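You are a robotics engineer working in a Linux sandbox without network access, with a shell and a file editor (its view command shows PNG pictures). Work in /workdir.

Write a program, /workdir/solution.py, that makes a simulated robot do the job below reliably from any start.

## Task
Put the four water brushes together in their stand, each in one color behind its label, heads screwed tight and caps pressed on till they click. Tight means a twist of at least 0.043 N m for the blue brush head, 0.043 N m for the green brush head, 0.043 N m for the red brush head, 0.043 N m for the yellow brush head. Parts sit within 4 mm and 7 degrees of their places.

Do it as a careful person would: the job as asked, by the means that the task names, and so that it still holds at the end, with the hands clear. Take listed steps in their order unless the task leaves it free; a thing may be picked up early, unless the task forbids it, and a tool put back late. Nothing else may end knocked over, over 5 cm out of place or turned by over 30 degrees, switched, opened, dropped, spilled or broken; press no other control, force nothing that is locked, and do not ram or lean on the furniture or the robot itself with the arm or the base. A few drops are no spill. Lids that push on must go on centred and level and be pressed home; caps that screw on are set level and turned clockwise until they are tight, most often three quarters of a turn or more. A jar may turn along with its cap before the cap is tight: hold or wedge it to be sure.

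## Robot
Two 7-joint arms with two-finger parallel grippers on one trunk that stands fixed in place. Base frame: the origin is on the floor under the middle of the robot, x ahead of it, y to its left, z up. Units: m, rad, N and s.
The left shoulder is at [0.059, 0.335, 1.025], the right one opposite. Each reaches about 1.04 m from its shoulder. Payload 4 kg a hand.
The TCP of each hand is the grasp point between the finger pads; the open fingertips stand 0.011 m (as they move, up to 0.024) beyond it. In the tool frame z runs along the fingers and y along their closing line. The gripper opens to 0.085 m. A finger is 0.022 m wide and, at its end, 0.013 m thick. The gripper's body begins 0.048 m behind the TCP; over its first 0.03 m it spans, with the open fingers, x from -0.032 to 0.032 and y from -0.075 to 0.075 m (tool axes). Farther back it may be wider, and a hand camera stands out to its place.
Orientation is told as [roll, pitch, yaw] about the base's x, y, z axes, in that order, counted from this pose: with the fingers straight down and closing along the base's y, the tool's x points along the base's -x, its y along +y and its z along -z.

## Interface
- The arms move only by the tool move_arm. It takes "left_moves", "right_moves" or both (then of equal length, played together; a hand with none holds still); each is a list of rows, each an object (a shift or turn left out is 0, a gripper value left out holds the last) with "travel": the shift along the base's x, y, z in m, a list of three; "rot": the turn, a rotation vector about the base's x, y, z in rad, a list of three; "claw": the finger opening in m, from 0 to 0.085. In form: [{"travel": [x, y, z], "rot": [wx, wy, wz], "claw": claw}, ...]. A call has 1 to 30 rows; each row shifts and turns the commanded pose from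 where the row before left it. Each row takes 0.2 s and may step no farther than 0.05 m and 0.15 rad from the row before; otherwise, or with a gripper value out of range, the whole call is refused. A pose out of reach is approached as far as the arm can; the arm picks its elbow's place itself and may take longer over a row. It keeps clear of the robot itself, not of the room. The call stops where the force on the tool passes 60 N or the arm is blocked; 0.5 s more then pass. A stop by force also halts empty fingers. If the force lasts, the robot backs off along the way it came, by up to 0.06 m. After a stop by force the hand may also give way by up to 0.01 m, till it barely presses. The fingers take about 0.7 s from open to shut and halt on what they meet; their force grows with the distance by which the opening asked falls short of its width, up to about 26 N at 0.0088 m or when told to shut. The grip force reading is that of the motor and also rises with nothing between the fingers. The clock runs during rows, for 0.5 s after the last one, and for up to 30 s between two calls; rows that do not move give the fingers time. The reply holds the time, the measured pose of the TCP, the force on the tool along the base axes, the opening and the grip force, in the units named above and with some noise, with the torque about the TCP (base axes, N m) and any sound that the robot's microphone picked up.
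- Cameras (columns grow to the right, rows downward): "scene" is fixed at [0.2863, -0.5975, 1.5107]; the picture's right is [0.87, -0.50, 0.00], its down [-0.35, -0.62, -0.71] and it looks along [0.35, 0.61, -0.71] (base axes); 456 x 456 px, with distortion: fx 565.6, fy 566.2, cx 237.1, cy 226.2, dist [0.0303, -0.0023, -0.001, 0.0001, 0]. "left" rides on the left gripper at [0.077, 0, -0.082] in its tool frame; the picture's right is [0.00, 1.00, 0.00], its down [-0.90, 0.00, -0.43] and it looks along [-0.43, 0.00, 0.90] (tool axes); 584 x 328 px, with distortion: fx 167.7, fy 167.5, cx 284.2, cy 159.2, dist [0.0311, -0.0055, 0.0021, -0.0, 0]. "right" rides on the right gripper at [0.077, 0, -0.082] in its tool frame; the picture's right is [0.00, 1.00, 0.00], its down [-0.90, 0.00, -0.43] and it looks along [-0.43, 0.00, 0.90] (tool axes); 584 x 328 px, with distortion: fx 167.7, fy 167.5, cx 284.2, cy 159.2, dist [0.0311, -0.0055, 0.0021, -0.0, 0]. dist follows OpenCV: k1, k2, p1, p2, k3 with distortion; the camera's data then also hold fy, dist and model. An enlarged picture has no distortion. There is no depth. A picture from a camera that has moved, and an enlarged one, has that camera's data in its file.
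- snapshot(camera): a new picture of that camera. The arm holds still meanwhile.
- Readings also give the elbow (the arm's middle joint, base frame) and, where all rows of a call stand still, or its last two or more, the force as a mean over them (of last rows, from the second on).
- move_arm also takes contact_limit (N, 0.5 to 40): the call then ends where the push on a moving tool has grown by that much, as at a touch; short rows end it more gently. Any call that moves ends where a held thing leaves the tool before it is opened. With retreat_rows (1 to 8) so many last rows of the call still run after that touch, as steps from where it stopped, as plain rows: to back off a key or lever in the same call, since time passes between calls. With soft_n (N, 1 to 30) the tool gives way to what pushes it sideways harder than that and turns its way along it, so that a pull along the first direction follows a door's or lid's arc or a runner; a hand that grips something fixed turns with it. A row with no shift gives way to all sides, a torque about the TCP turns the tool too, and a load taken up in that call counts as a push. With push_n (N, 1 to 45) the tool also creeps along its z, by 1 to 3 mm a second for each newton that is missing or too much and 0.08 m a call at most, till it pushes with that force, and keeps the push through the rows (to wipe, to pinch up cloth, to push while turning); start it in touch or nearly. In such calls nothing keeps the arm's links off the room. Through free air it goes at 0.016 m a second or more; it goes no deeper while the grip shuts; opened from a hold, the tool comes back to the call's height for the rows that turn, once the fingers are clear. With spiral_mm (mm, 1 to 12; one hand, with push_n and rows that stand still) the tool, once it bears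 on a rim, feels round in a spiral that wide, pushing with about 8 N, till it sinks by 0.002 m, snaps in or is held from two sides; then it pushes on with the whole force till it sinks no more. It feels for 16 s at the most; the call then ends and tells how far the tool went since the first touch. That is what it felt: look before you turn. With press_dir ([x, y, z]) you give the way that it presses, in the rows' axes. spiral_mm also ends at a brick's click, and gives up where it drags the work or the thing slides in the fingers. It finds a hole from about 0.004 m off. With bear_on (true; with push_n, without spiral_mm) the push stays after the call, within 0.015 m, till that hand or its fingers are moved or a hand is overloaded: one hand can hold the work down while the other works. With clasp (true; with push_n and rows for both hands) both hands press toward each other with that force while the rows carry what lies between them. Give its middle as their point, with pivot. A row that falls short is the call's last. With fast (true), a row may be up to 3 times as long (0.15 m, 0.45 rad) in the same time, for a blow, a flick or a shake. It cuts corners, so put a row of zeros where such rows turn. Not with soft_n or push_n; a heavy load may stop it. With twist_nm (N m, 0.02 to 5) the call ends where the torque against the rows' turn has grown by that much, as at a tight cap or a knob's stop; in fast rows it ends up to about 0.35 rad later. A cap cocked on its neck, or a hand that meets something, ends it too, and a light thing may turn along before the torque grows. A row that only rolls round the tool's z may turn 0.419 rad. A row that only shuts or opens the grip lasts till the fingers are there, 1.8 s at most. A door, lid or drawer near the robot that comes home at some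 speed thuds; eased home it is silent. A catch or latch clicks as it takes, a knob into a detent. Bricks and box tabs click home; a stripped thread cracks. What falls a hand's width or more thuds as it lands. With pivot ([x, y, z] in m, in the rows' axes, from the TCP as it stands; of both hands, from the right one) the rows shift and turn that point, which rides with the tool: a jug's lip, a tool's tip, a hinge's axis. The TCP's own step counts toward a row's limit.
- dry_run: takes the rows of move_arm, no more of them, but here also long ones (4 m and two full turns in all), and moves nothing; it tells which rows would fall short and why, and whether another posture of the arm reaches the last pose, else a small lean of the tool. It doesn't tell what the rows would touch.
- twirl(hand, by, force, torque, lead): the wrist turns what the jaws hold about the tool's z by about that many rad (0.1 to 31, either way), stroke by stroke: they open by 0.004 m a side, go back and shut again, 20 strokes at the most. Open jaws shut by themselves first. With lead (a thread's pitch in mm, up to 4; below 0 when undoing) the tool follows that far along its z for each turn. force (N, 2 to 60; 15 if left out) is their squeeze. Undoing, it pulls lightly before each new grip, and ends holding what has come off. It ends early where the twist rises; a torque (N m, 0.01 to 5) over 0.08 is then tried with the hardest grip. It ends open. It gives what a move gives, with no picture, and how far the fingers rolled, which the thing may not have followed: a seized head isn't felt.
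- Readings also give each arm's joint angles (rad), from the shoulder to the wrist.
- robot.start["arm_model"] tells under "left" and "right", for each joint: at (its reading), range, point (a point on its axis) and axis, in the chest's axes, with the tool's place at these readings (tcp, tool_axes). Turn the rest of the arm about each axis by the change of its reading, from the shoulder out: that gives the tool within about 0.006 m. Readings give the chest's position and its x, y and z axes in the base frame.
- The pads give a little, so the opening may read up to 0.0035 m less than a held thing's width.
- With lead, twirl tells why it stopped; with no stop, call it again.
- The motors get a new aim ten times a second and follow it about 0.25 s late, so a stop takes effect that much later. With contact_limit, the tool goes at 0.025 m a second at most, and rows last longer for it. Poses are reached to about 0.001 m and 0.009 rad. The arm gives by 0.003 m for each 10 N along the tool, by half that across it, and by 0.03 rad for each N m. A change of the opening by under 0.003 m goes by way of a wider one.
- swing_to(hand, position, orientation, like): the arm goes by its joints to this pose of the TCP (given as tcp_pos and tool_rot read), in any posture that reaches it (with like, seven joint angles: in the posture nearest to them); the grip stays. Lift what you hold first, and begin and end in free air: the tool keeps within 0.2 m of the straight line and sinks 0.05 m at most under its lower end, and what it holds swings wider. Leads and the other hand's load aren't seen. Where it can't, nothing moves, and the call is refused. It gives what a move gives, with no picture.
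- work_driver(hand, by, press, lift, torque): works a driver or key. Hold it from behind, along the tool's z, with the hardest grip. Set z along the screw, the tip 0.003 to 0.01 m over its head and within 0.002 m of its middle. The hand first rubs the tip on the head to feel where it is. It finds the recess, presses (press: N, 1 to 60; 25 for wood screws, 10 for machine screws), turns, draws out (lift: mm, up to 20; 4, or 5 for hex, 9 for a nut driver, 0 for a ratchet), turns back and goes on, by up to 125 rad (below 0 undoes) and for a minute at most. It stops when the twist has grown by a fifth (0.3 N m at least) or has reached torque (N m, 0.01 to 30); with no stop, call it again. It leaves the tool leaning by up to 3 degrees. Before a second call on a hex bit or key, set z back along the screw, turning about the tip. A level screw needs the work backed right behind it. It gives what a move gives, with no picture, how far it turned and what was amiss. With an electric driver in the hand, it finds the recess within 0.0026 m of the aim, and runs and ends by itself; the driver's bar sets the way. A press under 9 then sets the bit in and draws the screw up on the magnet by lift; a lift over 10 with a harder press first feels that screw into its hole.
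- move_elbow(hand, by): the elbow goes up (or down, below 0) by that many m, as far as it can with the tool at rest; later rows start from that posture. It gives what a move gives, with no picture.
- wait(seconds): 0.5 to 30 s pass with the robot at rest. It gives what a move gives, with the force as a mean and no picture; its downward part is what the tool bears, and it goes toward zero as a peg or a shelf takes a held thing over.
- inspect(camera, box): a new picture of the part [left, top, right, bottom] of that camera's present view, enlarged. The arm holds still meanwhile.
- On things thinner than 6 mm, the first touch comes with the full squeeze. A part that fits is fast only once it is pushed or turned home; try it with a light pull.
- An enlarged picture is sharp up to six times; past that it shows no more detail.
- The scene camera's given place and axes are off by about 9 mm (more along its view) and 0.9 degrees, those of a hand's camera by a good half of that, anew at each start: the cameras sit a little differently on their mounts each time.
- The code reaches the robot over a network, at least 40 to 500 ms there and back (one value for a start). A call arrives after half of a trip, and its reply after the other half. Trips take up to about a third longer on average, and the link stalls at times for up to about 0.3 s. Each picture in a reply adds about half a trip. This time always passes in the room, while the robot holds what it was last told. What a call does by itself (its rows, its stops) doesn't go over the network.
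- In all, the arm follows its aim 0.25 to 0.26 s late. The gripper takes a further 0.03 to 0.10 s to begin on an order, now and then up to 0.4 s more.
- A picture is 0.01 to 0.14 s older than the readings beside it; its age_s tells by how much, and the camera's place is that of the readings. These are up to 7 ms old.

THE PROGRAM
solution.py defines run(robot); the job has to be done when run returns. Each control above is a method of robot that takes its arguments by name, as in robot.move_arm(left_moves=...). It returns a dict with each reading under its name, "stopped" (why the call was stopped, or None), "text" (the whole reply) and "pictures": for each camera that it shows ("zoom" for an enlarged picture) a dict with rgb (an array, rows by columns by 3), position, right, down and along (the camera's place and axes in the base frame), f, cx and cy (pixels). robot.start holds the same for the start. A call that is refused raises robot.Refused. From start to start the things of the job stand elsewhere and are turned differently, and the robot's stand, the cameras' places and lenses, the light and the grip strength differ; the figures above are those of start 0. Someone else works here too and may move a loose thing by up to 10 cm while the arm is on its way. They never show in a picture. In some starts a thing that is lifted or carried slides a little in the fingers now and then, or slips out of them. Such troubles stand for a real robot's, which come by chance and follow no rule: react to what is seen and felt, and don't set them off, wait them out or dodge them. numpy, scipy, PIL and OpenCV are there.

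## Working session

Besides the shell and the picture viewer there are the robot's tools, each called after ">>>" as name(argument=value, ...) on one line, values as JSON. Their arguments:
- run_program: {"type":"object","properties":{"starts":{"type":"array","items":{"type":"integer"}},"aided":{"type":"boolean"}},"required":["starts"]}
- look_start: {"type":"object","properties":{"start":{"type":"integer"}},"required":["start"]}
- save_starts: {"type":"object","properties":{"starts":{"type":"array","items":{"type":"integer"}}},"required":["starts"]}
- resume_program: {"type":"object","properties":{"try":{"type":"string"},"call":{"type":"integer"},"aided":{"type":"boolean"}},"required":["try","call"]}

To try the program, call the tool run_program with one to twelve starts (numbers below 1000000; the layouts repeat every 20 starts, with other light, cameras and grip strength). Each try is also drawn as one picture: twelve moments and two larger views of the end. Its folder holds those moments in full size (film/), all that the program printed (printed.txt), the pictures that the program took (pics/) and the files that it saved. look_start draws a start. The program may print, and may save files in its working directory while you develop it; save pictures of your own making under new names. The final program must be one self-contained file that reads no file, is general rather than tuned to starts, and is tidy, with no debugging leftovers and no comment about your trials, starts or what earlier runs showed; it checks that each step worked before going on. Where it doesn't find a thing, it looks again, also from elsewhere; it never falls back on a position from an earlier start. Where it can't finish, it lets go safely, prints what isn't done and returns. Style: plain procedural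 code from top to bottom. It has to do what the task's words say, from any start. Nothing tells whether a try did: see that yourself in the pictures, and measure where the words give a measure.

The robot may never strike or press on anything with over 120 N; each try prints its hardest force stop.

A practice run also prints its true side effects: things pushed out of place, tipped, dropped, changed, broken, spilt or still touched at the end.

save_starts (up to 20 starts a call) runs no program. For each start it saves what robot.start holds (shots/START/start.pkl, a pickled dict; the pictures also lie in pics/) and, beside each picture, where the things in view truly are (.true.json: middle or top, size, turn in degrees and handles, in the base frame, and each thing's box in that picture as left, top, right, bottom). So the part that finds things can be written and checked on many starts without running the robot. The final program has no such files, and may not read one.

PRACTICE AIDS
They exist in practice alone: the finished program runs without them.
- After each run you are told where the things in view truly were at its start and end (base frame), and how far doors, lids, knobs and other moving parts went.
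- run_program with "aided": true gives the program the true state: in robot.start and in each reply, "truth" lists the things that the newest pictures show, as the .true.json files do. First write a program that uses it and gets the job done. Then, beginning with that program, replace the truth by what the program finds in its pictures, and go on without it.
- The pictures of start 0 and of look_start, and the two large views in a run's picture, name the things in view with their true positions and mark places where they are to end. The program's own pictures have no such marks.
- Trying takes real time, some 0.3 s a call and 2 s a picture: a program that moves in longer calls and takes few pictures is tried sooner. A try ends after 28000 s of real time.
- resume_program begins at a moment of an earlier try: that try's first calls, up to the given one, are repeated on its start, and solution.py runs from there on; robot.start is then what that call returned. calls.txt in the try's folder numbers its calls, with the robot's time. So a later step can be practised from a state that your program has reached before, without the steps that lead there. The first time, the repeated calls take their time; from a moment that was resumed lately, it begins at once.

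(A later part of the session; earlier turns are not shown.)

View /workdir/v/s221.png

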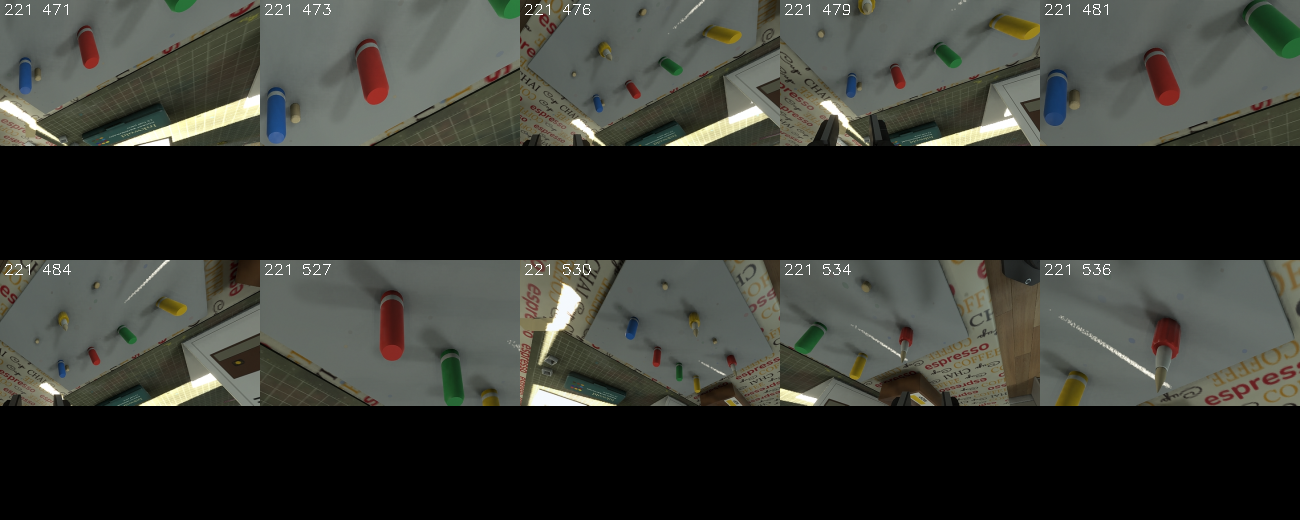

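>>> run_program(starts=[224,225,226,227,228,229,230,231,232,233,234,235])

```text
start 224: the program ran to its end; ended at 1535 s after 836 calls; force stops 0; side effects: none; picture: runs/036_start224/film.png
truly, at the start (base frame, m): water brush stand middle [0.567, 0.012, 0.781], turned -86.0 degrees; blue brush barrel middle [0.605, 0.251, 0.782], turned 0.0 degrees; green brush barrel middle [0.497, 0.251, 0.782], turned 0.0 degrees; red brush barrel middle [0.659, 0.361, 0.782], turned 0.0 degrees; yellow brush barrel middle [0.551, 0.361, 0.782], turned 0.0 degrees; blue brush head middle [0.528, -0.27, 0.792], turned -90.0 degrees; blue brush cap middle [0.63, -0.384, 0.789], turned -57.0 degrees; green brush head middle [0.528, -0.39, 0.793], turned -90.0 degrees; green brush cap middle [0.629, -0.258, 0.789], turned -44.0 degrees; red brush head middle [0.528, -0.21, 0.795], turned -90.0 degrees; red brush cap middle [0.618, -0.33, 0.789], turned -90.0 degrees; yellow brush head middle [0.515, -0.334, 0.794], turned 29.0 degrees; yellow brush cap middle [0.618, -0.21, 0.789], turned -90.0 degrees; brush head board middle [0.578, -0.3, 0.771], turned -90.0 degrees; brush barrel board middle [0.578, 0.3, 0.768], turned -90.0 degrees; water brush leaflet middle [0.822, 0.0, 0.895], turned -90.0 degrees
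truly, at the end (base frame, m): water brush stand middle [0.567, 0.012, 0.781], turned -86.0 degrees; blue brush barrel middle [0.569, 0.102, 0.817], turned 91.0 degrees; green brush barrel middle [0.573, 0.042, 0.817], turned 91.0 degrees; red brush barrel middle [0.577, -0.017, 0.817], turned 92.0 degrees; yellow brush barrel middle [0.581, -0.077, 0.817], turned 94.0 degrees; blue brush head middle [0.569, 0.102, 0.878], turned -4.0 degrees; blue brush cap middle [0.569, 0.102, 0.897], turned 67.0 degrees; green brush head middle [0.573, 0.042, 0.88], turned 121.0 degrees; green brush cap middle [0.573, 0.042, 0.897], turned 139.0 degrees; red brush head middle [0.577, -0.017, 0.881], turned 138.0 degrees; red brush cap middle [0.577, -0.017, 0.897], turned -166.0 degrees; yellow brush head middle [0.581, -0.077, 0.881], turned -127.0 degrees; yellow brush cap middle [0.581, -0.077, 0.897], turned 74.0 degrees; brush barrel board middle [0.578, 0.3, 0.768], turned -90.0 degrees; brush head board middle [0.578, -0.3, 0.771], turned -90.0 degrees; empty half pan middle [0.795, -0.485, 0.767], turned -108.0 degrees
truly, parts that move: watercolour set lid turns from 0 (shut) to 184 (open) degrees: -0 at the start, -0 to -0 on the way, -0 at the end
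red head: it left the fingers
red head: it was laid down for a better grip
red head: it needs another grip to be turned
All four brushes are together.

start 225: the program ran to its end; ended at 1416 s after 869 calls; force stops 0; side effects: none; picture: runs/036_start225/film.png
truly, at the start (base frame, m): water brush stand middle [0.691, -0.005, 0.781], turned -79.0 degrees; blue brush barrel middle [0.699, 0.242, 0.782], turned -1.0 degrees; green brush barrel middle [0.591, 0.243, 0.782], turned -1.0 degrees; red brush barrel middle [0.754, 0.351, 0.782], turned -1.0 degrees; yellow brush barrel middle [0.646, 0.352, 0.782], turned -1.0 degrees; blue brush head middle [0.628, -0.27, 0.792], turned -90.0 degrees; blue brush cap middle [0.732, -0.384, 0.789], turned -47.0 degrees; green brush head middle [0.62, -0.382, 0.793], turned 77.0 degrees; green brush cap middle [0.718, -0.27, 0.789], turned -90.0 degrees; red brush head middle [0.64, -0.201, 0.795], turned -123.0 degrees; red brush cap middle [0.718, -0.33, 0.789], turned -90.0 degrees; yellow brush head middle [0.628, -0.33, 0.794], turned -90.0 degrees; yellow brush cap middle [0.718, -0.21, 0.789], turned -90.0 degrees; brush head board middle [0.678, -0.3, 0.771], turned -90.0 degrees; brush barrel board middle [0.672, 0.291, 0.768], turned -91.0 degrees
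truly, at the end (base frame, m): water brush stand middle [0.691, -0.005, 0.781], turned -78.0 degrees; blue brush barrel middle [0.681, 0.085, 0.817], turned 100.0 degrees; green brush barrel middle [0.693, 0.026, 0.817], turned 100.0 degrees; red brush barrel middle [0.704, -0.033, 0.817], turned 99.0 degrees; yellow brush barrel middle [0.717, -0.091, 0.817], turned 99.0 degrees; blue brush head middle [0.681, 0.085, 0.878], turned -131.0 degrees; blue brush cap middle [0.681, 0.085, 0.897], turned 6.0 degrees; green brush head middle [0.693, 0.026, 0.88], turned 35.0 degrees; green brush cap middle [0.693, 0.026, 0.897], turned -145.0 degrees; red brush head middle [0.704, -0.033, 0.881], turned -44.0 degrees; red brush cap middle [0.704, -0.033, 0.897], turned -148.0 degrees; yellow brush head middle [0.717, -0.091, 0.881], turned 120.0 degrees; yellow brush cap middle [0.717, -0.091, 0.897], turned -69.0 degrees; brush barrel board middle [0.672, 0.291, 0.768], turned -91.0 degrees; brush head board middle [0.678, -0.3, 0.771], turned -90.0 degrees
truly, parts that move: watercolour set lid turns from 0 (shut) to 184 (open) degrees: -0 at the start, -0 to -0 on the way, -0 at the end
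All four brushes are together.

start 226: the program ran to its end; ended at 1694 s after 885 calls; force stops 0; side effects: none; picture: runs/036_start226/film.png
truly, at the start (base frame, m): water brush stand middle [0.581, -0.06, 0.781], turned -91.0 degrees; blue brush barrel middle [0.545, 0.192, 0.782], turned -3.0 degrees; green brush barrel middle [0.437, 0.197, 0.782], turned -3.0 degrees; red brush barrel middle [0.604, 0.299, 0.782], turned -3.0 degrees; yellow brush barrel middle [0.496, 0.304, 0.782], turned -3.0 degrees; blue brush head middle [0.477, -0.324, 0.792], turned -87.0 degrees; blue brush cap middle [0.582, -0.429, 0.789], turned -65.0 degrees; green brush head middle [0.483, -0.444, 0.793], turned -87.0 degrees; green brush cap middle [0.567, -0.319, 0.789], turned -87.0 degrees; red brush head middle [0.48, -0.28, 0.795], turned 86.0 degrees; red brush cap middle [0.57, -0.379, 0.789], turned -87.0 degrees; yellow brush head middle [0.48, -0.384, 0.794], turned -87.0 degrees; yellow brush cap middle [0.564, -0.259, 0.789], turned -87.0 degrees; brush head board middle [0.529, -0.351, 0.771], turned -87.0 degrees; brush barrel board middle [0.52, 0.242, 0.768], turned -93.0 degrees; water brush leaflet middle [0.772, -0.05, 0.895], turned -90.0 degrees
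truly, at the end (base frame, m): water brush stand middle [0.513, -0.051, 0.781], turned -88.0 degrees; blue brush barrel middle [0.517, 0.039, 0.817], turned 90.0 degrees; green brush barrel middle [0.519, -0.021, 0.817], turned 90.0 degrees; red brush barrel middle [0.522, -0.08, 0.817], turned 90.0 degrees; yellow brush barrel middle [0.524, -0.14, 0.817], turned 90.0 degrees; blue brush head middle [0.517, 0.039, 0.878], turned 108.0 degrees; blue brush cap middle [0.517, 0.039, 0.897], turned -133.0 degrees; green brush head middle [0.519, -0.021, 0.88], turned 153.0 degrees; green brush cap middle [0.519, -0.021, 0.897], turned -145.0 degrees; red brush head middle [0.522, -0.08, 0.881], turned -64.0 degrees; red brush cap middle [0.522, -0.08, 0.897], turned -154.0 degrees; yellow brush head middle [0.524, -0.14, 0.881], turned -82.0 degrees; yellow brush cap middle [0.524, -0.14, 0.897], turned 66.0 degrees; brush head board middle [0.528, -0.35, 0.771], turned -87.0 degrees; brush barrel board middle [0.52, 0.242, 0.768], turned -93.0 degrees; watercolour set lid middle [0.784, -0.425, 0.779], turned to -0.0 degrees (shut 0.0, open 184.0)
truly, parts that move: watercolour set lid turns from 0 (shut) to 184 (open) degrees: -0 at the start, -0 to -0 on the way, -0 at the end
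yellow head: it left the fingers
yellow head: it did not go into its place
yellow head: it is not to be made out between the fingers
yellow head: it did not go into its place
yellow head: it left the fingers
yellow head: it needs another grip to be turned
All four brushes are together.

start 227: the program ran to its end; ended at 1545 s after 762 calls; force stops 0; side effects: none; picture: runs/036_start227/film.png
truly, at the start (base frame, m): water brush stand middle [0.466, -0.039, 0.781], turned -94.0 degrees; blue brush barrel middle [0.487, 0.198, 0.782], turned 1.0 degrees; green brush barrel middle [0.379, 0.196, 0.782], turned 1.0 degrees; red brush barrel middle [0.539, 0.309, 0.782], turned 1.0 degrees; yellow brush barrel middle [0.431, 0.307, 0.782], turned 1.0 degrees; blue brush head middle [0.429, -0.332, 0.792], turned -93.0 degrees; blue brush cap middle [0.514, -0.456, 0.789], turned -93.0 degrees; green brush head middle [0.424, -0.452, 0.793], turned -93.0 degrees; green brush cap middle [0.519, -0.336, 0.789], turned -93.0 degrees; red brush head middle [0.436, -0.262, 0.795], turned 91.0 degrees; red brush cap middle [0.516, -0.396, 0.789], turned -93.0 degrees; yellow brush head middle [0.426, -0.392, 0.794], turned -93.0 degrees; yellow brush cap middle [0.522, -0.277, 0.789], turned -93.0 degrees; brush head board middle [0.478, -0.365, 0.771], turned -93.0 degrees; watercolour set lid middle [0.734, -0.425, 0.779], turned to -0.0 degrees (shut 0.0, open 184.0); pocket watercolour set middle [0.735, -0.425, 0.768], turned -86.0 degrees
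truly, at the end (base frame, m): water brush stand middle [0.466, -0.039, 0.781], turned -94.0 degrees; blue brush barrel middle [0.48, 0.05, 0.817], turned 84.0 degrees; green brush barrel middle [0.476, -0.01, 0.817], turned 84.0 degrees; red brush barrel middle [0.472, -0.07, 0.817], turned 84.0 degrees; yellow brush barrel middle [0.468, -0.13, 0.817], turned 84.0 degrees; blue brush head middle [0.48, 0.05, 0.878], turned 12.0 degrees; blue brush cap middle [0.48, 0.05, 0.897], turned -165.0 degrees; green brush head middle [0.476, -0.01, 0.88], turned -160.0 degrees; green brush cap middle [0.476, -0.01, 0.897], turned -105.0 degrees; red brush head middle [0.472, -0.07, 0.881], turned 160.0 degrees; red brush cap middle [0.472, -0.07, 0.897], turned -24.0 degrees; yellow brush head middle [0.468, -0.13, 0.881], turned -161.0 degrees; yellow brush cap middle [0.468, -0.13, 0.897], turned 12.0 degrees; brush head board middle [0.475, -0.364, 0.771], turned -93.0 degrees; brush barrel board middle [0.459, 0.246, 0.768], turned -89.0 degrees; watercolour set lid middle [0.734, -0.425, 0.779], turned to -0.0 degrees (shut 0.0, open 184.0)
truly, parts that move: watercolour set lid turns from 0 (shut) to 184 (open) degrees: -0 at the start, -0 to -0 on the way, -0 at the end
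All four brushes are together.

start 228: the program ran to its end; ended at 1453 s after 842 calls; force stops 0; side effects: none; picture: runs/036_start228/film.png
truly, at the start (base frame, m): water brush stand middle [0.674, 0.001, 0.781], turned -92.0 degrees; blue brush barrel middle [0.706, 0.264, 0.782], turned -2.0 degrees; green brush barrel middle [0.598, 0.268, 0.782], turned -2.0 degrees; red brush barrel middle [0.763, 0.373, 0.782], turned -2.0 degrees; yellow brush barrel middle [0.655, 0.376, 0.782], turned -2.0 degrees; blue brush head middle [0.628, -0.27, 0.792], turned -90.0 degrees; blue brush cap middle [0.718, -0.39, 0.789], turned -90.0 degrees; green brush head middle [0.628, -0.39, 0.793], turned -90.0 degrees; green brush cap middle [0.718, -0.27, 0.789], turned -90.0 degrees; red brush head middle [0.628, -0.21, 0.795], turned -90.0 degrees; red brush cap middle [0.718, -0.33, 0.789], turned -90.0 degrees; yellow brush head middle [0.628, -0.33, 0.794], turned -90.0 degrees; yellow brush cap middle [0.718, -0.21, 0.789], turned -90.0 degrees; brush barrel board middle [0.68, 0.314, 0.768], turned -92.0 degrees; brush head board middle [0.678, -0.3, 0.771], turned -90.0 degrees
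truly, at the end (base frame, m): water brush stand middle [0.674, 0.002, 0.781], turned -92.0 degrees; blue brush barrel middle [0.685, 0.092, 0.817], turned 87.0 degrees; green brush barrel middle [0.683, 0.032, 0.817], turned 86.0 degrees; red brush barrel middle [0.681, -0.028, 0.817], turned 87.0 degrees; yellow brush barrel middle [0.679, -0.088, 0.817], turned 86.0 degrees; blue brush head middle [0.685, 0.092, 0.878], turned -132.0 degrees; blue brush cap middle [0.685, 0.092, 0.897], turned 58.0 degrees; green brush head middle [0.683, 0.032, 0.88], turned -110.0 degrees; green brush cap middle [0.683, 0.032, 0.897], turned 8.0 degrees; red brush head middle [0.681, -0.028, 0.881], turned -3.0 degrees; red brush cap middle [0.681, -0.028, 0.897], turned -41.0 degrees; yellow brush head middle [0.679, -0.088, 0.881], turned 156.0 degrees; yellow brush cap middle [0.679, -0.088, 0.897], turned 78.0 degrees; brush barrel board middle [0.68, 0.314, 0.768], turned -92.0 degrees; brush head board middle [0.678, -0.3, 0.771], turned -90.0 degrees
truly, parts that move: watercolour set lid turns from 0 (shut) to 184 (open) degrees: -0 at the start, -0 to -0 on the way, -0 at the end
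All four brushes are together.

start 229: the program ran to its end; ended at 1343 s after 730 calls; force stops 0; side effects: none; picture: runs/036_start229/film.png
truly, at the start (base frame, m): water brush stand middle [0.534, 0.044, 0.781], turned -76.0 degrees; blue brush barrel middle [0.54, 0.297, 0.782], turned -5.0 degrees; green brush barrel middle [0.433, 0.306, 0.782], turned -5.0 degrees; red brush barrel middle [0.604, 0.401, 0.782], turned -5.0 degrees; yellow brush barrel middle [0.497, 0.411, 0.782], turned -5.0 degrees; blue brush head middle [0.478, -0.22, 0.792], turned -90.0 degrees; blue brush cap middle [0.568, -0.34, 0.789], turned -90.0 degrees; green brush head middle [0.478, -0.34, 0.793], turned -90.0 degrees; green brush cap middle [0.568, -0.22, 0.789], turned -90.0 degrees; red brush head middle [0.461, -0.173, 0.795], turned 56.0 degrees; red brush cap middle [0.568, -0.28, 0.789], turned -90.0 degrees; yellow brush head middle [0.478, -0.28, 0.794], turned -90.0 degrees; yellow brush cap middle [0.572, -0.174, 0.789], turned 6.0 degrees; brush barrel board middle [0.518, 0.348, 0.768], turned -95.0 degrees; brush head board middle [0.528, -0.25, 0.771], turned -90.0 degrees; water brush leaflet middle [0.772, 0.05, 0.895], turned -90.0 degrees
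truly, at the end (base frame, m): water brush stand middle [0.534, 0.044, 0.781], turned -76.0 degrees; blue brush barrel middle [0.52, 0.133, 0.817], turned 102.0 degrees; green brush barrel middle [0.535, 0.075, 0.817], turned 102.0 degrees; red brush barrel middle [0.549, 0.016, 0.817], turned 102.0 degrees; yellow brush barrel middle [0.564, -0.041, 0.817], turned 101.0 degrees; blue brush head middle [0.52, 0.133, 0.878], turned 90.0 degrees; blue brush cap middle [0.52, 0.133, 0.897], turned -136.0 degrees; green brush head middle [0.535, 0.075, 0.88], turned 131.0 degrees; green brush cap middle [0.535, 0.075, 0.897], turned -129.0 degrees; red brush head middle [0.549, 0.016, 0.881], turned 177.0 degrees; red brush cap middle [0.549, 0.016, 0.897], turned -44.0 degrees; yellow brush head middle [0.564, -0.041, 0.881], turned 31.0 degrees; yellow brush cap middle [0.564, -0.041, 0.897], turned -40.0 degrees; brush barrel board middle [0.518, 0.348, 0.768], turned -95.0 degrees; brush head board middle [0.527, -0.25, 0.771], turned -90.0 degrees; empty half pan middle [0.745, -0.435, 0.767], turned -108.0 degrees
truly, parts that move: watercolour set lid turns from 0 (shut) to 184 (open) degrees: -0 at the start, -0 to -0 on the way, -0 at the end
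All four brushes are together.

start 230: the program ran to its end; ended at 1469 s after 778 calls; force stops 0; side effects: none; picture: runs/036_start230/film.png
truly, at the start (base frame, m): water brush stand middle [0.594, -0.013, 0.781], turned -88.0 degrees; blue brush barrel middle [0.603, 0.246, 0.782], turned 3.0 degrees; green brush barrel middle [0.495, 0.24, 0.782], turned 3.0 degrees; red brush barrel middle [0.651, 0.359, 0.782], turned 3.0 degrees; yellow brush barrel middle [0.544, 0.353, 0.782], turned 3.0 degrees; blue brush head middle [0.528, -0.27, 0.792], turned -90.0 degrees; blue brush cap middle [0.633, -0.381, 0.789], turned -96.0 degrees; green brush head middle [0.528, -0.39, 0.793], turned -90.0 degrees; green brush cap middle [0.618, -0.27, 0.789], turned -90.0 degrees; red brush head middle [0.528, -0.21, 0.795], turned -90.0 degrees; red brush cap middle [0.617, -0.344, 0.789], turned -130.0 degrees; yellow brush head middle [0.528, -0.33, 0.794], turned -90.0 degrees; yellow brush cap middle [0.618, -0.21, 0.789], turned -90.0 degrees; brush head board middle [0.578, -0.3, 0.771], turned -90.0 degrees; brush barrel board middle [0.574, 0.293, 0.768], turned -87.0 degrees; empty half pan middle [0.795, -0.485, 0.767], turned -108.0 degrees
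truly, at the end (base frame, m): water brush stand middle [0.594, -0.013, 0.781], turned -88.0 degrees; blue brush barrel middle [0.599, 0.077, 0.817], turned 89.0 degrees; green brush barrel middle [0.601, 0.017, 0.817], turned 89.0 degrees; red brush barrel middle [0.603, -0.043, 0.817], turned 90.0 degrees; yellow brush barrel middle [0.606, -0.103, 0.817], turned 89.0 degrees; blue brush head middle [0.599, 0.077, 0.878], turned 80.0 degrees; blue brush cap middle [0.599, 0.077, 0.897], turned 23.0 degrees; green brush head middle [0.601, 0.017, 0.88], turned 132.0 degrees; green brush cap middle [0.601, 0.017, 0.897], turned 93.0 degrees; red brush head middle [0.603, -0.043, 0.881], turned 91.0 degrees; red brush cap middle [0.603, -0.043, 0.897], turned 130.0 degrees; yellow brush head middle [0.606, -0.103, 0.881], turned 40.0 degrees; yellow brush cap middle [0.606, -0.103, 0.897], turned 72.0 degrees; brush head board middle [0.578, -0.3, 0.771], turned -90.0 degrees; brush barrel board middle [0.574, 0.293, 0.768], turned -87.0 degrees; empty half pan middle [0.795, -0.485, 0.767], turned -108.0 degrees
truly, parts that move: watercolour set lid turns from 0 (shut) to 184 (open) degrees: -0 at the start, -0 to -0 on the way, -0 at the end
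All four brushes are together.

start 231: the program ran to its end; ended at 1410 s after 795 calls; force stops 0; side effects: none; picture: runs/036_start231/film.png
truly, at the start (base frame, m): water brush stand middle [0.683, -0.002, 0.781], turned -103.0 degrees; blue brush barrel middle [0.688, 0.258, 0.782], turned 0.0 degrees; green brush barrel middle [0.58, 0.257, 0.782], turned 0.0 degrees; red brush barrel middle [0.741, 0.368, 0.782], turned 0.0 degrees; yellow brush barrel middle [0.633, 0.367, 0.782], turned 0.0 degrees; blue brush head middle [0.628, -0.27, 0.792], turned -90.0 degrees; blue brush cap middle [0.718, -0.39, 0.789], turned -90.0 degrees; green brush head middle [0.628, -0.39, 0.793], turned -90.0 degrees; green brush cap middle [0.677, -0.251, 0.775], turned 65.0 degrees; red brush head middle [0.61, -0.212, 0.795], turned -21.0 degrees; red brush cap middle [0.718, -0.33, 0.789], turned -90.0 degrees; yellow brush head middle [0.628, -0.33, 0.794], turned -90.0 degrees; yellow brush cap middle [0.715, -0.229, 0.789], turned -73.0 degrees; brush head board middle [0.678, -0.3, 0.771], turned -90.0 degrees; brush barrel board middle [0.661, 0.306, 0.768], turned -90.0 degrees
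truly, at the end (base frame, m): water brush stand middle [0.613, -0.006, 0.781], turned -100.0 degrees; blue brush barrel middle [0.637, 0.082, 0.817], turned 78.0 degrees; green brush barrel middle [0.627, 0.023, 0.817], turned 78.0 degrees; red brush barrel middle [0.616, -0.037, 0.817], turned 77.0 degrees; yellow brush barrel middle [0.605, -0.096, 0.817], turned 78.0 degrees; blue brush head middle [0.637, 0.082, 0.878], turned -111.0 degrees; blue brush cap middle [0.637, 0.082, 0.897], turned -10.0 degrees; green brush head middle [0.627, 0.023, 0.88], turned -73.0 degrees; green brush cap middle [0.627, 0.023, 0.897], turned 54.0 degrees; red brush head middle [0.616, -0.037, 0.881], turned 137.0 degrees; red brush cap middle [0.616, -0.037, 0.897], turned -149.0 degrees; yellow brush head middle [0.605, -0.096, 0.881], turned -152.0 degrees; yellow brush cap middle [0.605, -0.096, 0.897], turned 88.0 degrees; brush barrel board middle [0.661, 0.306, 0.768], turned -90.0 degrees; brush head board middle [0.678, -0.3, 0.771], turned -90.0 degrees
truly, parts that move: watercolour set lid turns from 0 (shut) to 184 (open) degrees: -0 at the start, -0 to -0 on the way, -0 at the end
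All four brushes are together.

start 232: the program ran to its end; ended at 1637 s after 794 calls; force stops 0; side effects: none; picture: runs/036_start232/film.png
truly, at the start (base frame, m): water brush stand middle [0.56, -0.045, 0.781], turned -98.0 degrees; blue brush barrel middle [0.6, 0.214, 0.782], turned -3.0 degrees; green brush barrel middle [0.492, 0.22, 0.782], turned -3.0 degrees; red brush barrel middle [0.66, 0.321, 0.782], turned -3.0 degrees; yellow brush barrel middle [0.552, 0.327, 0.782], turned -3.0 degrees; blue brush head middle [0.538, -0.32, 0.792], turned 148.0 degrees; blue brush cap middle [0.613, -0.434, 0.789], turned -89.0 degrees; green brush head middle [0.523, -0.436, 0.793], turned -89.0 degrees; green brush cap middle [0.611, -0.314, 0.789], turned -89.0 degrees; red brush head middle [0.519, -0.256, 0.795], turned -89.0 degrees; red brush cap middle [0.612, -0.374, 0.789], turned -89.0 degrees; yellow brush head middle [0.522, -0.376, 0.794], turned -89.0 degrees; yellow brush cap middle [0.626, -0.247, 0.789], turned -143.0 degrees; brush head board middle [0.571, -0.345, 0.771], turned -89.0 degrees; brush barrel board middle [0.576, 0.264, 0.768], turned -93.0 degrees
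truly, at the end (base frame, m): water brush stand middle [0.56, -0.045, 0.781], turned -98.0 degrees; blue brush barrel middle [0.58, 0.042, 0.817], turned 79.0 degrees; green brush barrel middle [0.572, -0.017, 0.817], turned 80.0 degrees; red brush barrel middle [0.563, -0.076, 0.817], turned 80.0 degrees; yellow brush barrel middle [0.555, -0.136, 0.817], turned 80.0 degrees; blue brush head middle [0.58, 0.042, 0.878], turned -106.0 degrees; blue brush cap middle [0.58, 0.042, 0.897], turned 74.0 degrees; green brush head middle [0.572, -0.017, 0.88], turned 131.0 degrees; green brush cap middle [0.572, -0.017, 0.897], turned -166.0 degrees; red brush head middle [0.563, -0.076, 0.881], turned 91.0 degrees; red brush cap middle [0.563, -0.076, 0.897], turned 173.0 degrees; yellow brush head middle [0.555, -0.136, 0.881], turned 55.0 degrees; yellow brush cap middle [0.555, -0.136, 0.897], turned 30.0 degrees; brush head board middle [0.571, -0.345, 0.771], turned -89.0 degrees; brush barrel board middle [0.576, 0.264, 0.768], turned -93.0 degrees; empty half pan middle [0.795, -0.535, 0.767], turned -108.0 degrees
truly, parts that move: watercolour set lid turns from 0 (shut) to 184 (open) degrees: -0 at the start, -0 to -0 on the way, -0 at the end
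All four brushes are together.

start 233: the program ran to its end; ended at 1419 s after 777 calls; force stops 0; side effects: none; picture: runs/036_start233/film.png
truly, at the start (base frame, m): water brush stand middle [0.567, 0.002, 0.781], turned -89.0 degrees; blue brush barrel middle [0.563, 0.271, 0.782], turned 1.0 degrees; green brush barrel middle [0.455, 0.268, 0.782], turned 1.0 degrees; red brush barrel middle [0.615, 0.382, 0.782], turned 1.0 degrees; yellow brush barrel middle [0.507, 0.38, 0.782], turned 1.0 degrees; blue brush head middle [0.463, -0.31, 0.792], turned 101.0 degrees; blue brush cap middle [0.565, -0.42, 0.789], turned -92.0 degrees; green brush head middle [0.475, -0.417, 0.793], turned -92.0 degrees; green brush cap middle [0.568, -0.3, 0.789], turned -92.0 degrees; red brush head middle [0.48, -0.237, 0.795], turned -92.0 degrees; red brush cap middle [0.563, -0.344, 0.789], turned 11.0 degrees; yellow brush head middle [0.477, -0.357, 0.794], turned -92.0 degrees; yellow brush cap middle [0.57, -0.24, 0.789], turned -92.0 degrees; brush barrel board middle [0.535, 0.319, 0.768], turned -89.0 degrees; water brush leaflet middle [0.772, 0.0, 0.895], turned -90.0 degrees; brush head board middle [0.527, -0.329, 0.771], turned -92.0 degrees
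truly, at the end (base frame, m): water brush stand middle [0.567, 0.002, 0.781], turned -89.0 degrees; blue brush barrel middle [0.574, 0.092, 0.817], turned 88.0 degrees; green brush barrel middle [0.575, 0.032, 0.817], turned 88.0 degrees; red brush barrel middle [0.575, -0.028, 0.817], turned 89.0 degrees; yellow brush barrel middle [0.576, -0.088, 0.817], turned 88.0 degrees; blue brush head middle [0.574, 0.092, 0.878], turned 169.0 degrees; blue brush cap middle [0.574, 0.092, 0.897], turned -152.0 degrees; green brush head middle [0.575, 0.032, 0.88], turned -34.0 degrees; green brush cap middle [0.575, 0.032, 0.897], turned -170.0 degrees; red brush head middle [0.575, -0.028, 0.881], turned 106.0 degrees; red brush cap middle [0.575, -0.028, 0.897], turned -48.0 degrees; yellow brush head middle [0.576, -0.088, 0.881], turned 37.0 degrees; yellow brush cap middle [0.576, -0.088, 0.897], turned 69.0 degrees; brush head board middle [0.527, -0.329, 0.771], turned -92.0 degrees; brush barrel board middle [0.535, 0.319, 0.768], turned -89.0 degrees; empty half pan middle [0.745, -0.485, 0.767], turned -108.0 degrees
truly, parts that move: watercolour set lid turns from 0 (shut) to 184 (open) degrees: -0 at the start, -0 to -0 on the way, -0 at the end
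All four brushes are together.

start 234: the program ran to its end; ended at 2300 s after 1050 calls; force stops 0; side effects: none; picture: runs/036_start234/film.png
truly, at the start (base frame, m): water brush stand middle [0.564, 0.009, 0.781], turned -91.0 degrees; blue brush barrel middle [0.609, 0.272, 0.782], turned -1.0 degrees; green brush barrel middle [0.501, 0.273, 0.782], turned -1.0 degrees; red brush barrel middle [0.664, 0.382, 0.782], turned -1.0 degrees; yellow brush barrel middle [0.556, 0.383, 0.782], turned -1.0 degrees; blue brush head middle [0.53, -0.259, 0.792], turned -91.0 degrees; blue brush cap middle [0.617, -0.381, 0.789], turned -91.0 degrees; green brush head middle [0.527, -0.379, 0.793], turned -91.0 degrees; green brush cap middle [0.62, -0.261, 0.789], turned -91.0 degrees; red brush head middle [0.531, -0.199, 0.795], turned -91.0 degrees; red brush cap middle [0.618, -0.321, 0.789], turned -91.0 degrees; yellow brush head middle [0.516, -0.301, 0.794], turned 84.0 degrees; yellow brush cap middle [0.621, -0.201, 0.789], turned -91.0 degrees; brush barrel board middle [0.583, 0.321, 0.768], turned -91.0 degrees; water brush leaflet middle [0.822, 0.0, 0.895], turned -90.0 degrees; brush head board middle [0.579, -0.29, 0.771], turned -91.0 degrees
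truly, at the end (base frame, m): water brush stand middle [0.565, 0.009, 0.781], turned -91.0 degrees; blue brush barrel middle [0.575, 0.099, 0.817], turned 88.0 degrees; green brush barrel middle [0.573, 0.039, 0.817], turned 87.0 degrees; red brush barrel middle [0.572, -0.022, 0.817], turned 87.0 degrees; yellow brush barrel middle [0.571, -0.081, 0.817], turned 86.0 degrees; blue brush head middle [0.575, 0.099, 0.878], turned -2.0 degrees; blue brush cap middle [0.575, 0.099, 0.897], turned 17.0 degrees; green brush head middle [0.573, 0.039, 0.88], turned 115.0 degrees; green brush cap middle [0.573, 0.039, 0.897], turned 97.0 degrees; red brush head middle [0.572, -0.022, 0.881], turned 97.0 degrees; red brush cap middle [0.572, -0.022, 0.897], turned -171.0 degrees; yellow brush head middle [0.571, -0.081, 0.881], turned -120.0 degrees; yellow brush cap middle [0.571, -0.081, 0.897], turned 75.0 degrees; brush barrel board middle [0.583, 0.321, 0.768], turned -91.0 degrees; brush head board middle [0.579, -0.29, 0.771], turned -91.0 degrees; empty half pan middle [0.795, -0.485, 0.767], turned -108.0 degrees
truly, parts that move: watercolour set lid turns from 0 (shut) to 184 (open) degrees: -0 at the start, -0 to -0 on the way, -0 at the end
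blue barrel: it left the fingers
blue barrel: it was laid down for a better grip
blue barrel: it is not to be seen
blue barrel: it was laid down for a better grip
blue barrel: it was laid down for a better grip
All four brushes are together.

start 235: the program ran to its end; ended at 1578 s after 820 calls; force stops 0; side effects: none; picture: runs/036_start235/film.png
truly, at the start (base frame, m): water brush stand middle [0.659, -0.004, 0.781], turned -90.0 degrees; blue brush barrel middle [0.651, 0.266, 0.782], turned -4.0 degrees; green brush barrel middle [0.544, 0.274, 0.782], turned -4.0 degrees; red brush barrel middle [0.713, 0.372, 0.782], turned -4.0 degrees; yellow brush barrel middle [0.606, 0.38, 0.782], turned -4.0 degrees; blue brush head middle [0.573, -0.284, 0.792], turned -135.0 degrees; blue brush cap middle [0.663, -0.385, 0.789], turned -89.0 degrees; green brush head middle [0.583, -0.371, 0.793], turned -35.0 degrees; green brush cap middle [0.661, -0.265, 0.789], turned -89.0 degrees; red brush head middle [0.57, -0.207, 0.795], turned -89.0 degrees; red brush cap middle [0.662, -0.325, 0.789], turned -89.0 degrees; yellow brush head middle [0.572, -0.327, 0.794], turned -89.0 degrees; yellow brush cap middle [0.66, -0.205, 0.789], turned -89.0 degrees; brush barrel board middle [0.628, 0.317, 0.768], turned -94.0 degrees; brush head board middle [0.622, -0.296, 0.771], turned -89.0 degrees; water brush leaflet middle [0.872, 0.0, 0.895], turned -90.0 degrees
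truly, at the end (base frame, m): water brush stand middle [0.659, -0.004, 0.781], turned -90.0 degrees; blue brush barrel middle [0.667, 0.086, 0.817], turned 88.0 degrees; green brush barrel middle [0.667, 0.026, 0.817], turned 87.0 degrees; red brush barrel middle [0.667, -0.034, 0.817], turned 87.0 degrees; yellow brush barrel middle [0.666, -0.094, 0.817], turned 88.0 degrees; blue brush head middle [0.667, 0.086, 0.878], turned -137.0 degrees; blue brush cap middle [0.667, 0.086, 0.897], turned 1.0 degrees; green brush head middle [0.667, 0.026, 0.88], turned -67.0 degrees; green brush cap middle [0.667, 0.026, 0.897], turned -58.0 degrees; red brush head middle [0.667, -0.034, 0.881], turned 28.0 degrees; red brush cap middle [0.667, -0.034, 0.897], turned -28.0 degrees; yellow brush head middle [0.666, -0.094, 0.881], turned 78.0 degrees; yellow brush cap middle [0.666, -0.094, 0.897], turned 82.0 degrees; brush barrel board middle [0.628, 0.317, 0.768], turned -94.0 degrees; brush head board middle [0.622, -0.295, 0.771], turned -89.0 degrees
truly, parts that move: watercolour set lid turns from 0 (shut) to 184 (open) degrees: -0 at the start, -0 to -0 on the way, -0 at the end
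All four brushes are together.
```

```bash
cd /workdir && python - <<'E'
import cv2,numpy as np,glob
ims=[]
for s in range(224,236):
    f=sorted(glob.glob(f'runs/036_start{s}/pics/*_zoom.png'),key=lambda p:int(p.split('/')[-1].split('_')[0]))[-2]
    i=cv2.imread(f); i=cv2.resize(i,(400,225),interpolation=cv2.INTER_AREA)
    cv2.putText(i,str(s),(3,16),0,.6,(255,255,255),2); ims.append(i)
cv2.imwrite('v/ends036.png',np.vstack([np.hstack(ims[k:k+3]) for k in range(0,12,3)]))
E
cmp solution.py final_035.py && cmp solution.py runs/036_start235/solution.py && echo same
```

```text
same
```

View /workdir/v/ends036.png

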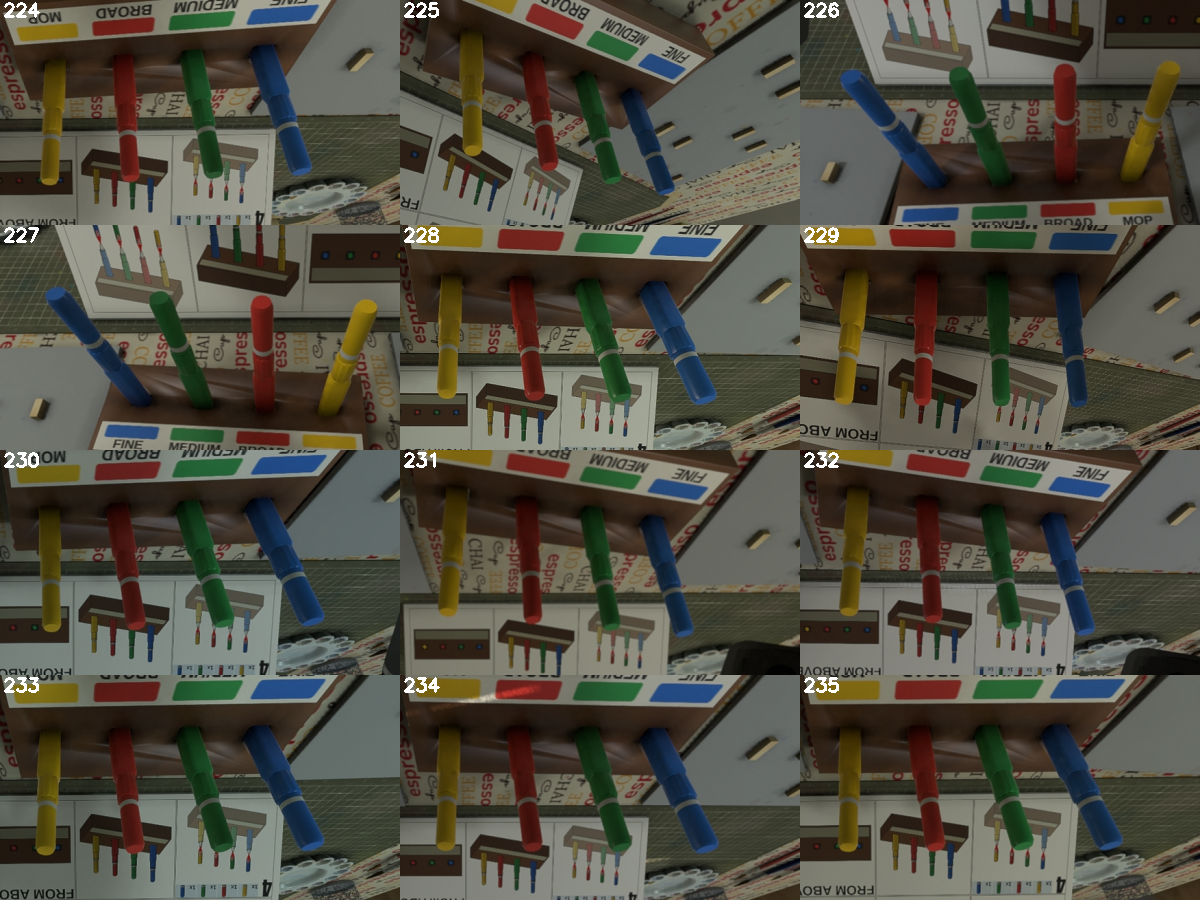

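View /workdir/runs/036_start226/film.png

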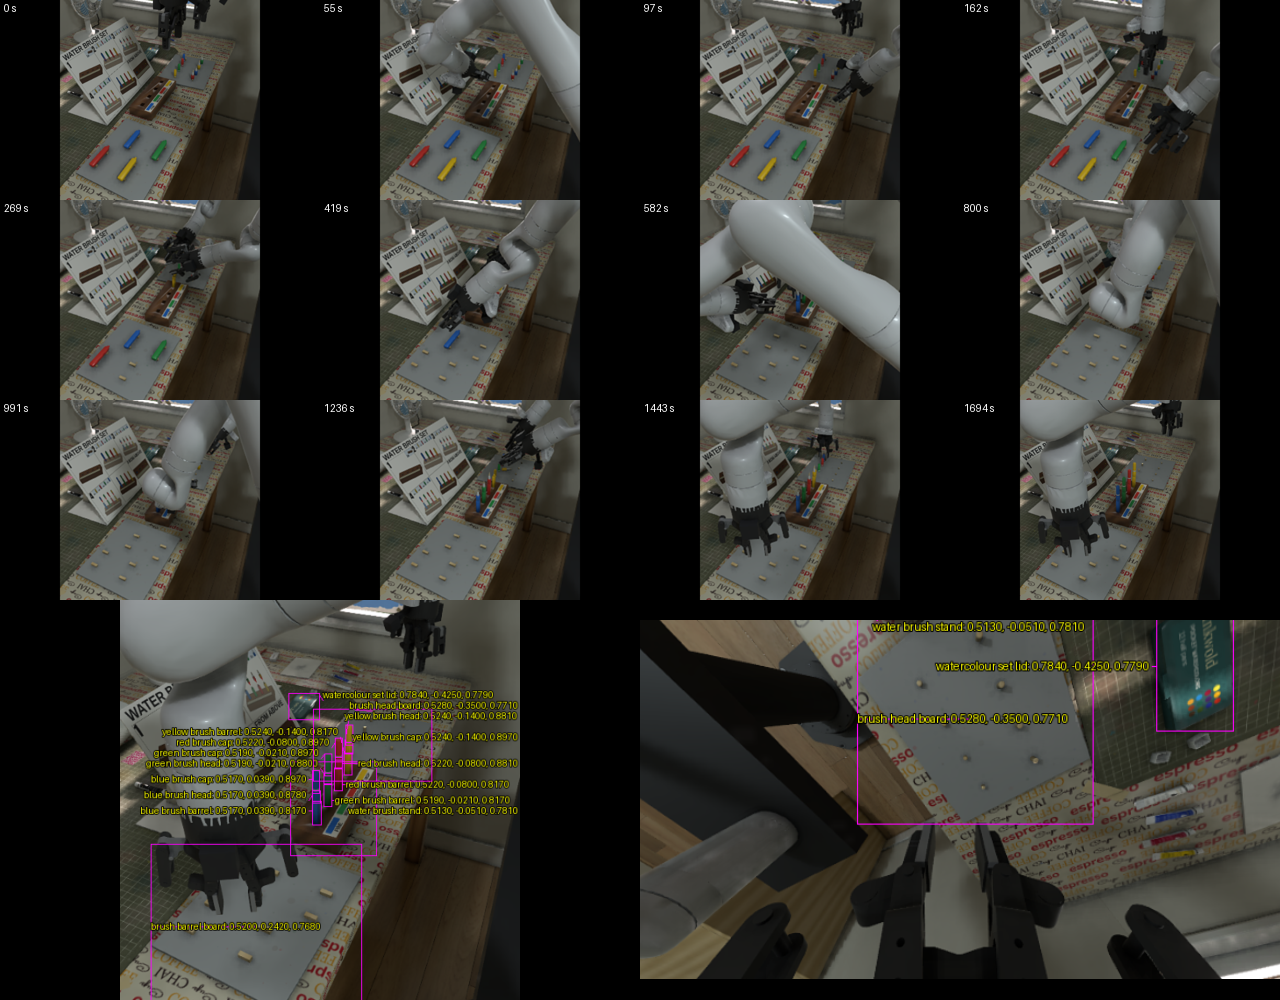

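View /workdir/runs/036_start234/film.png

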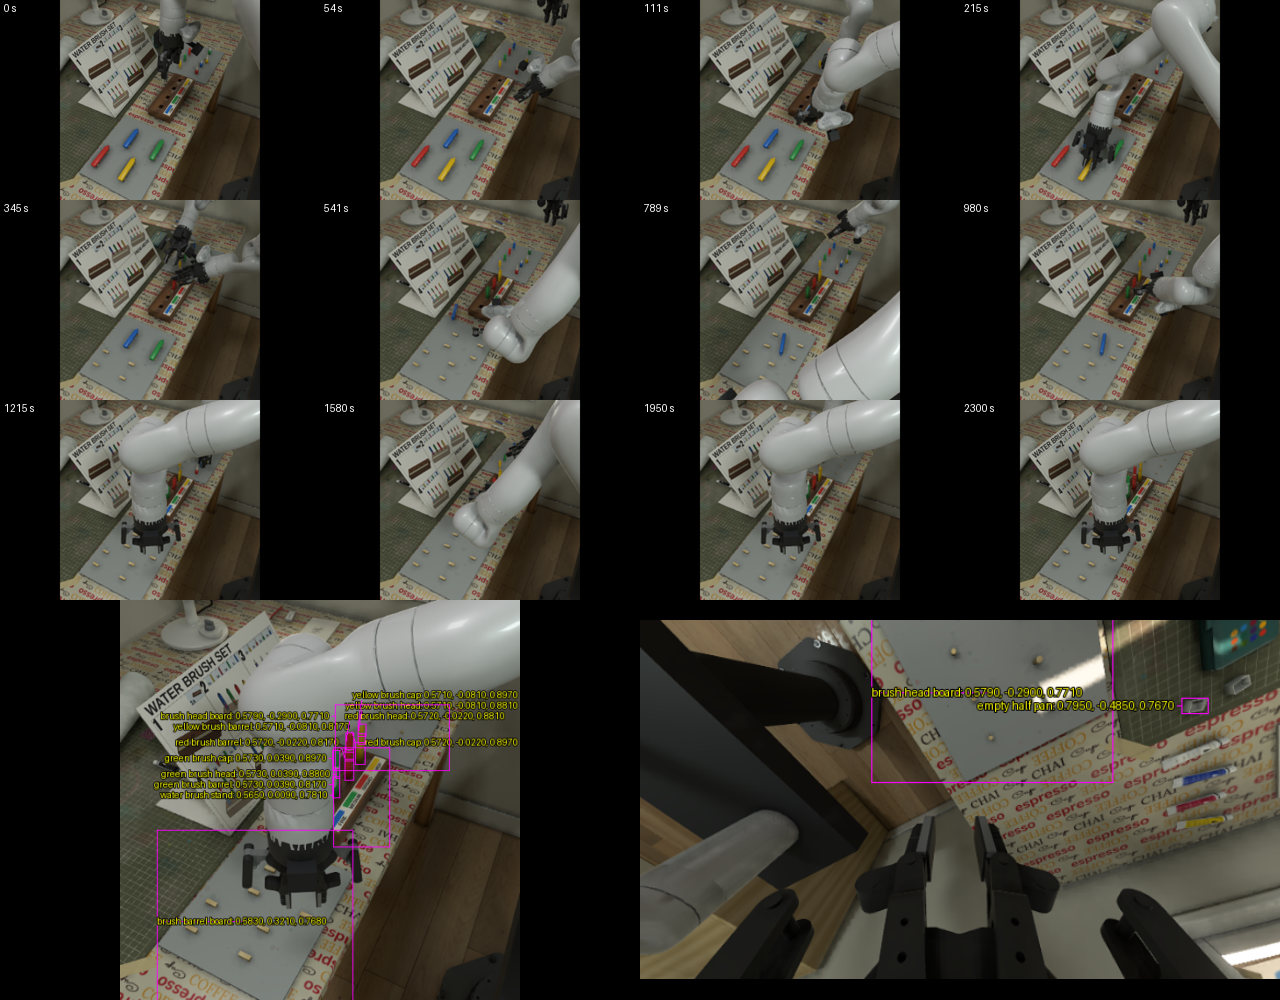

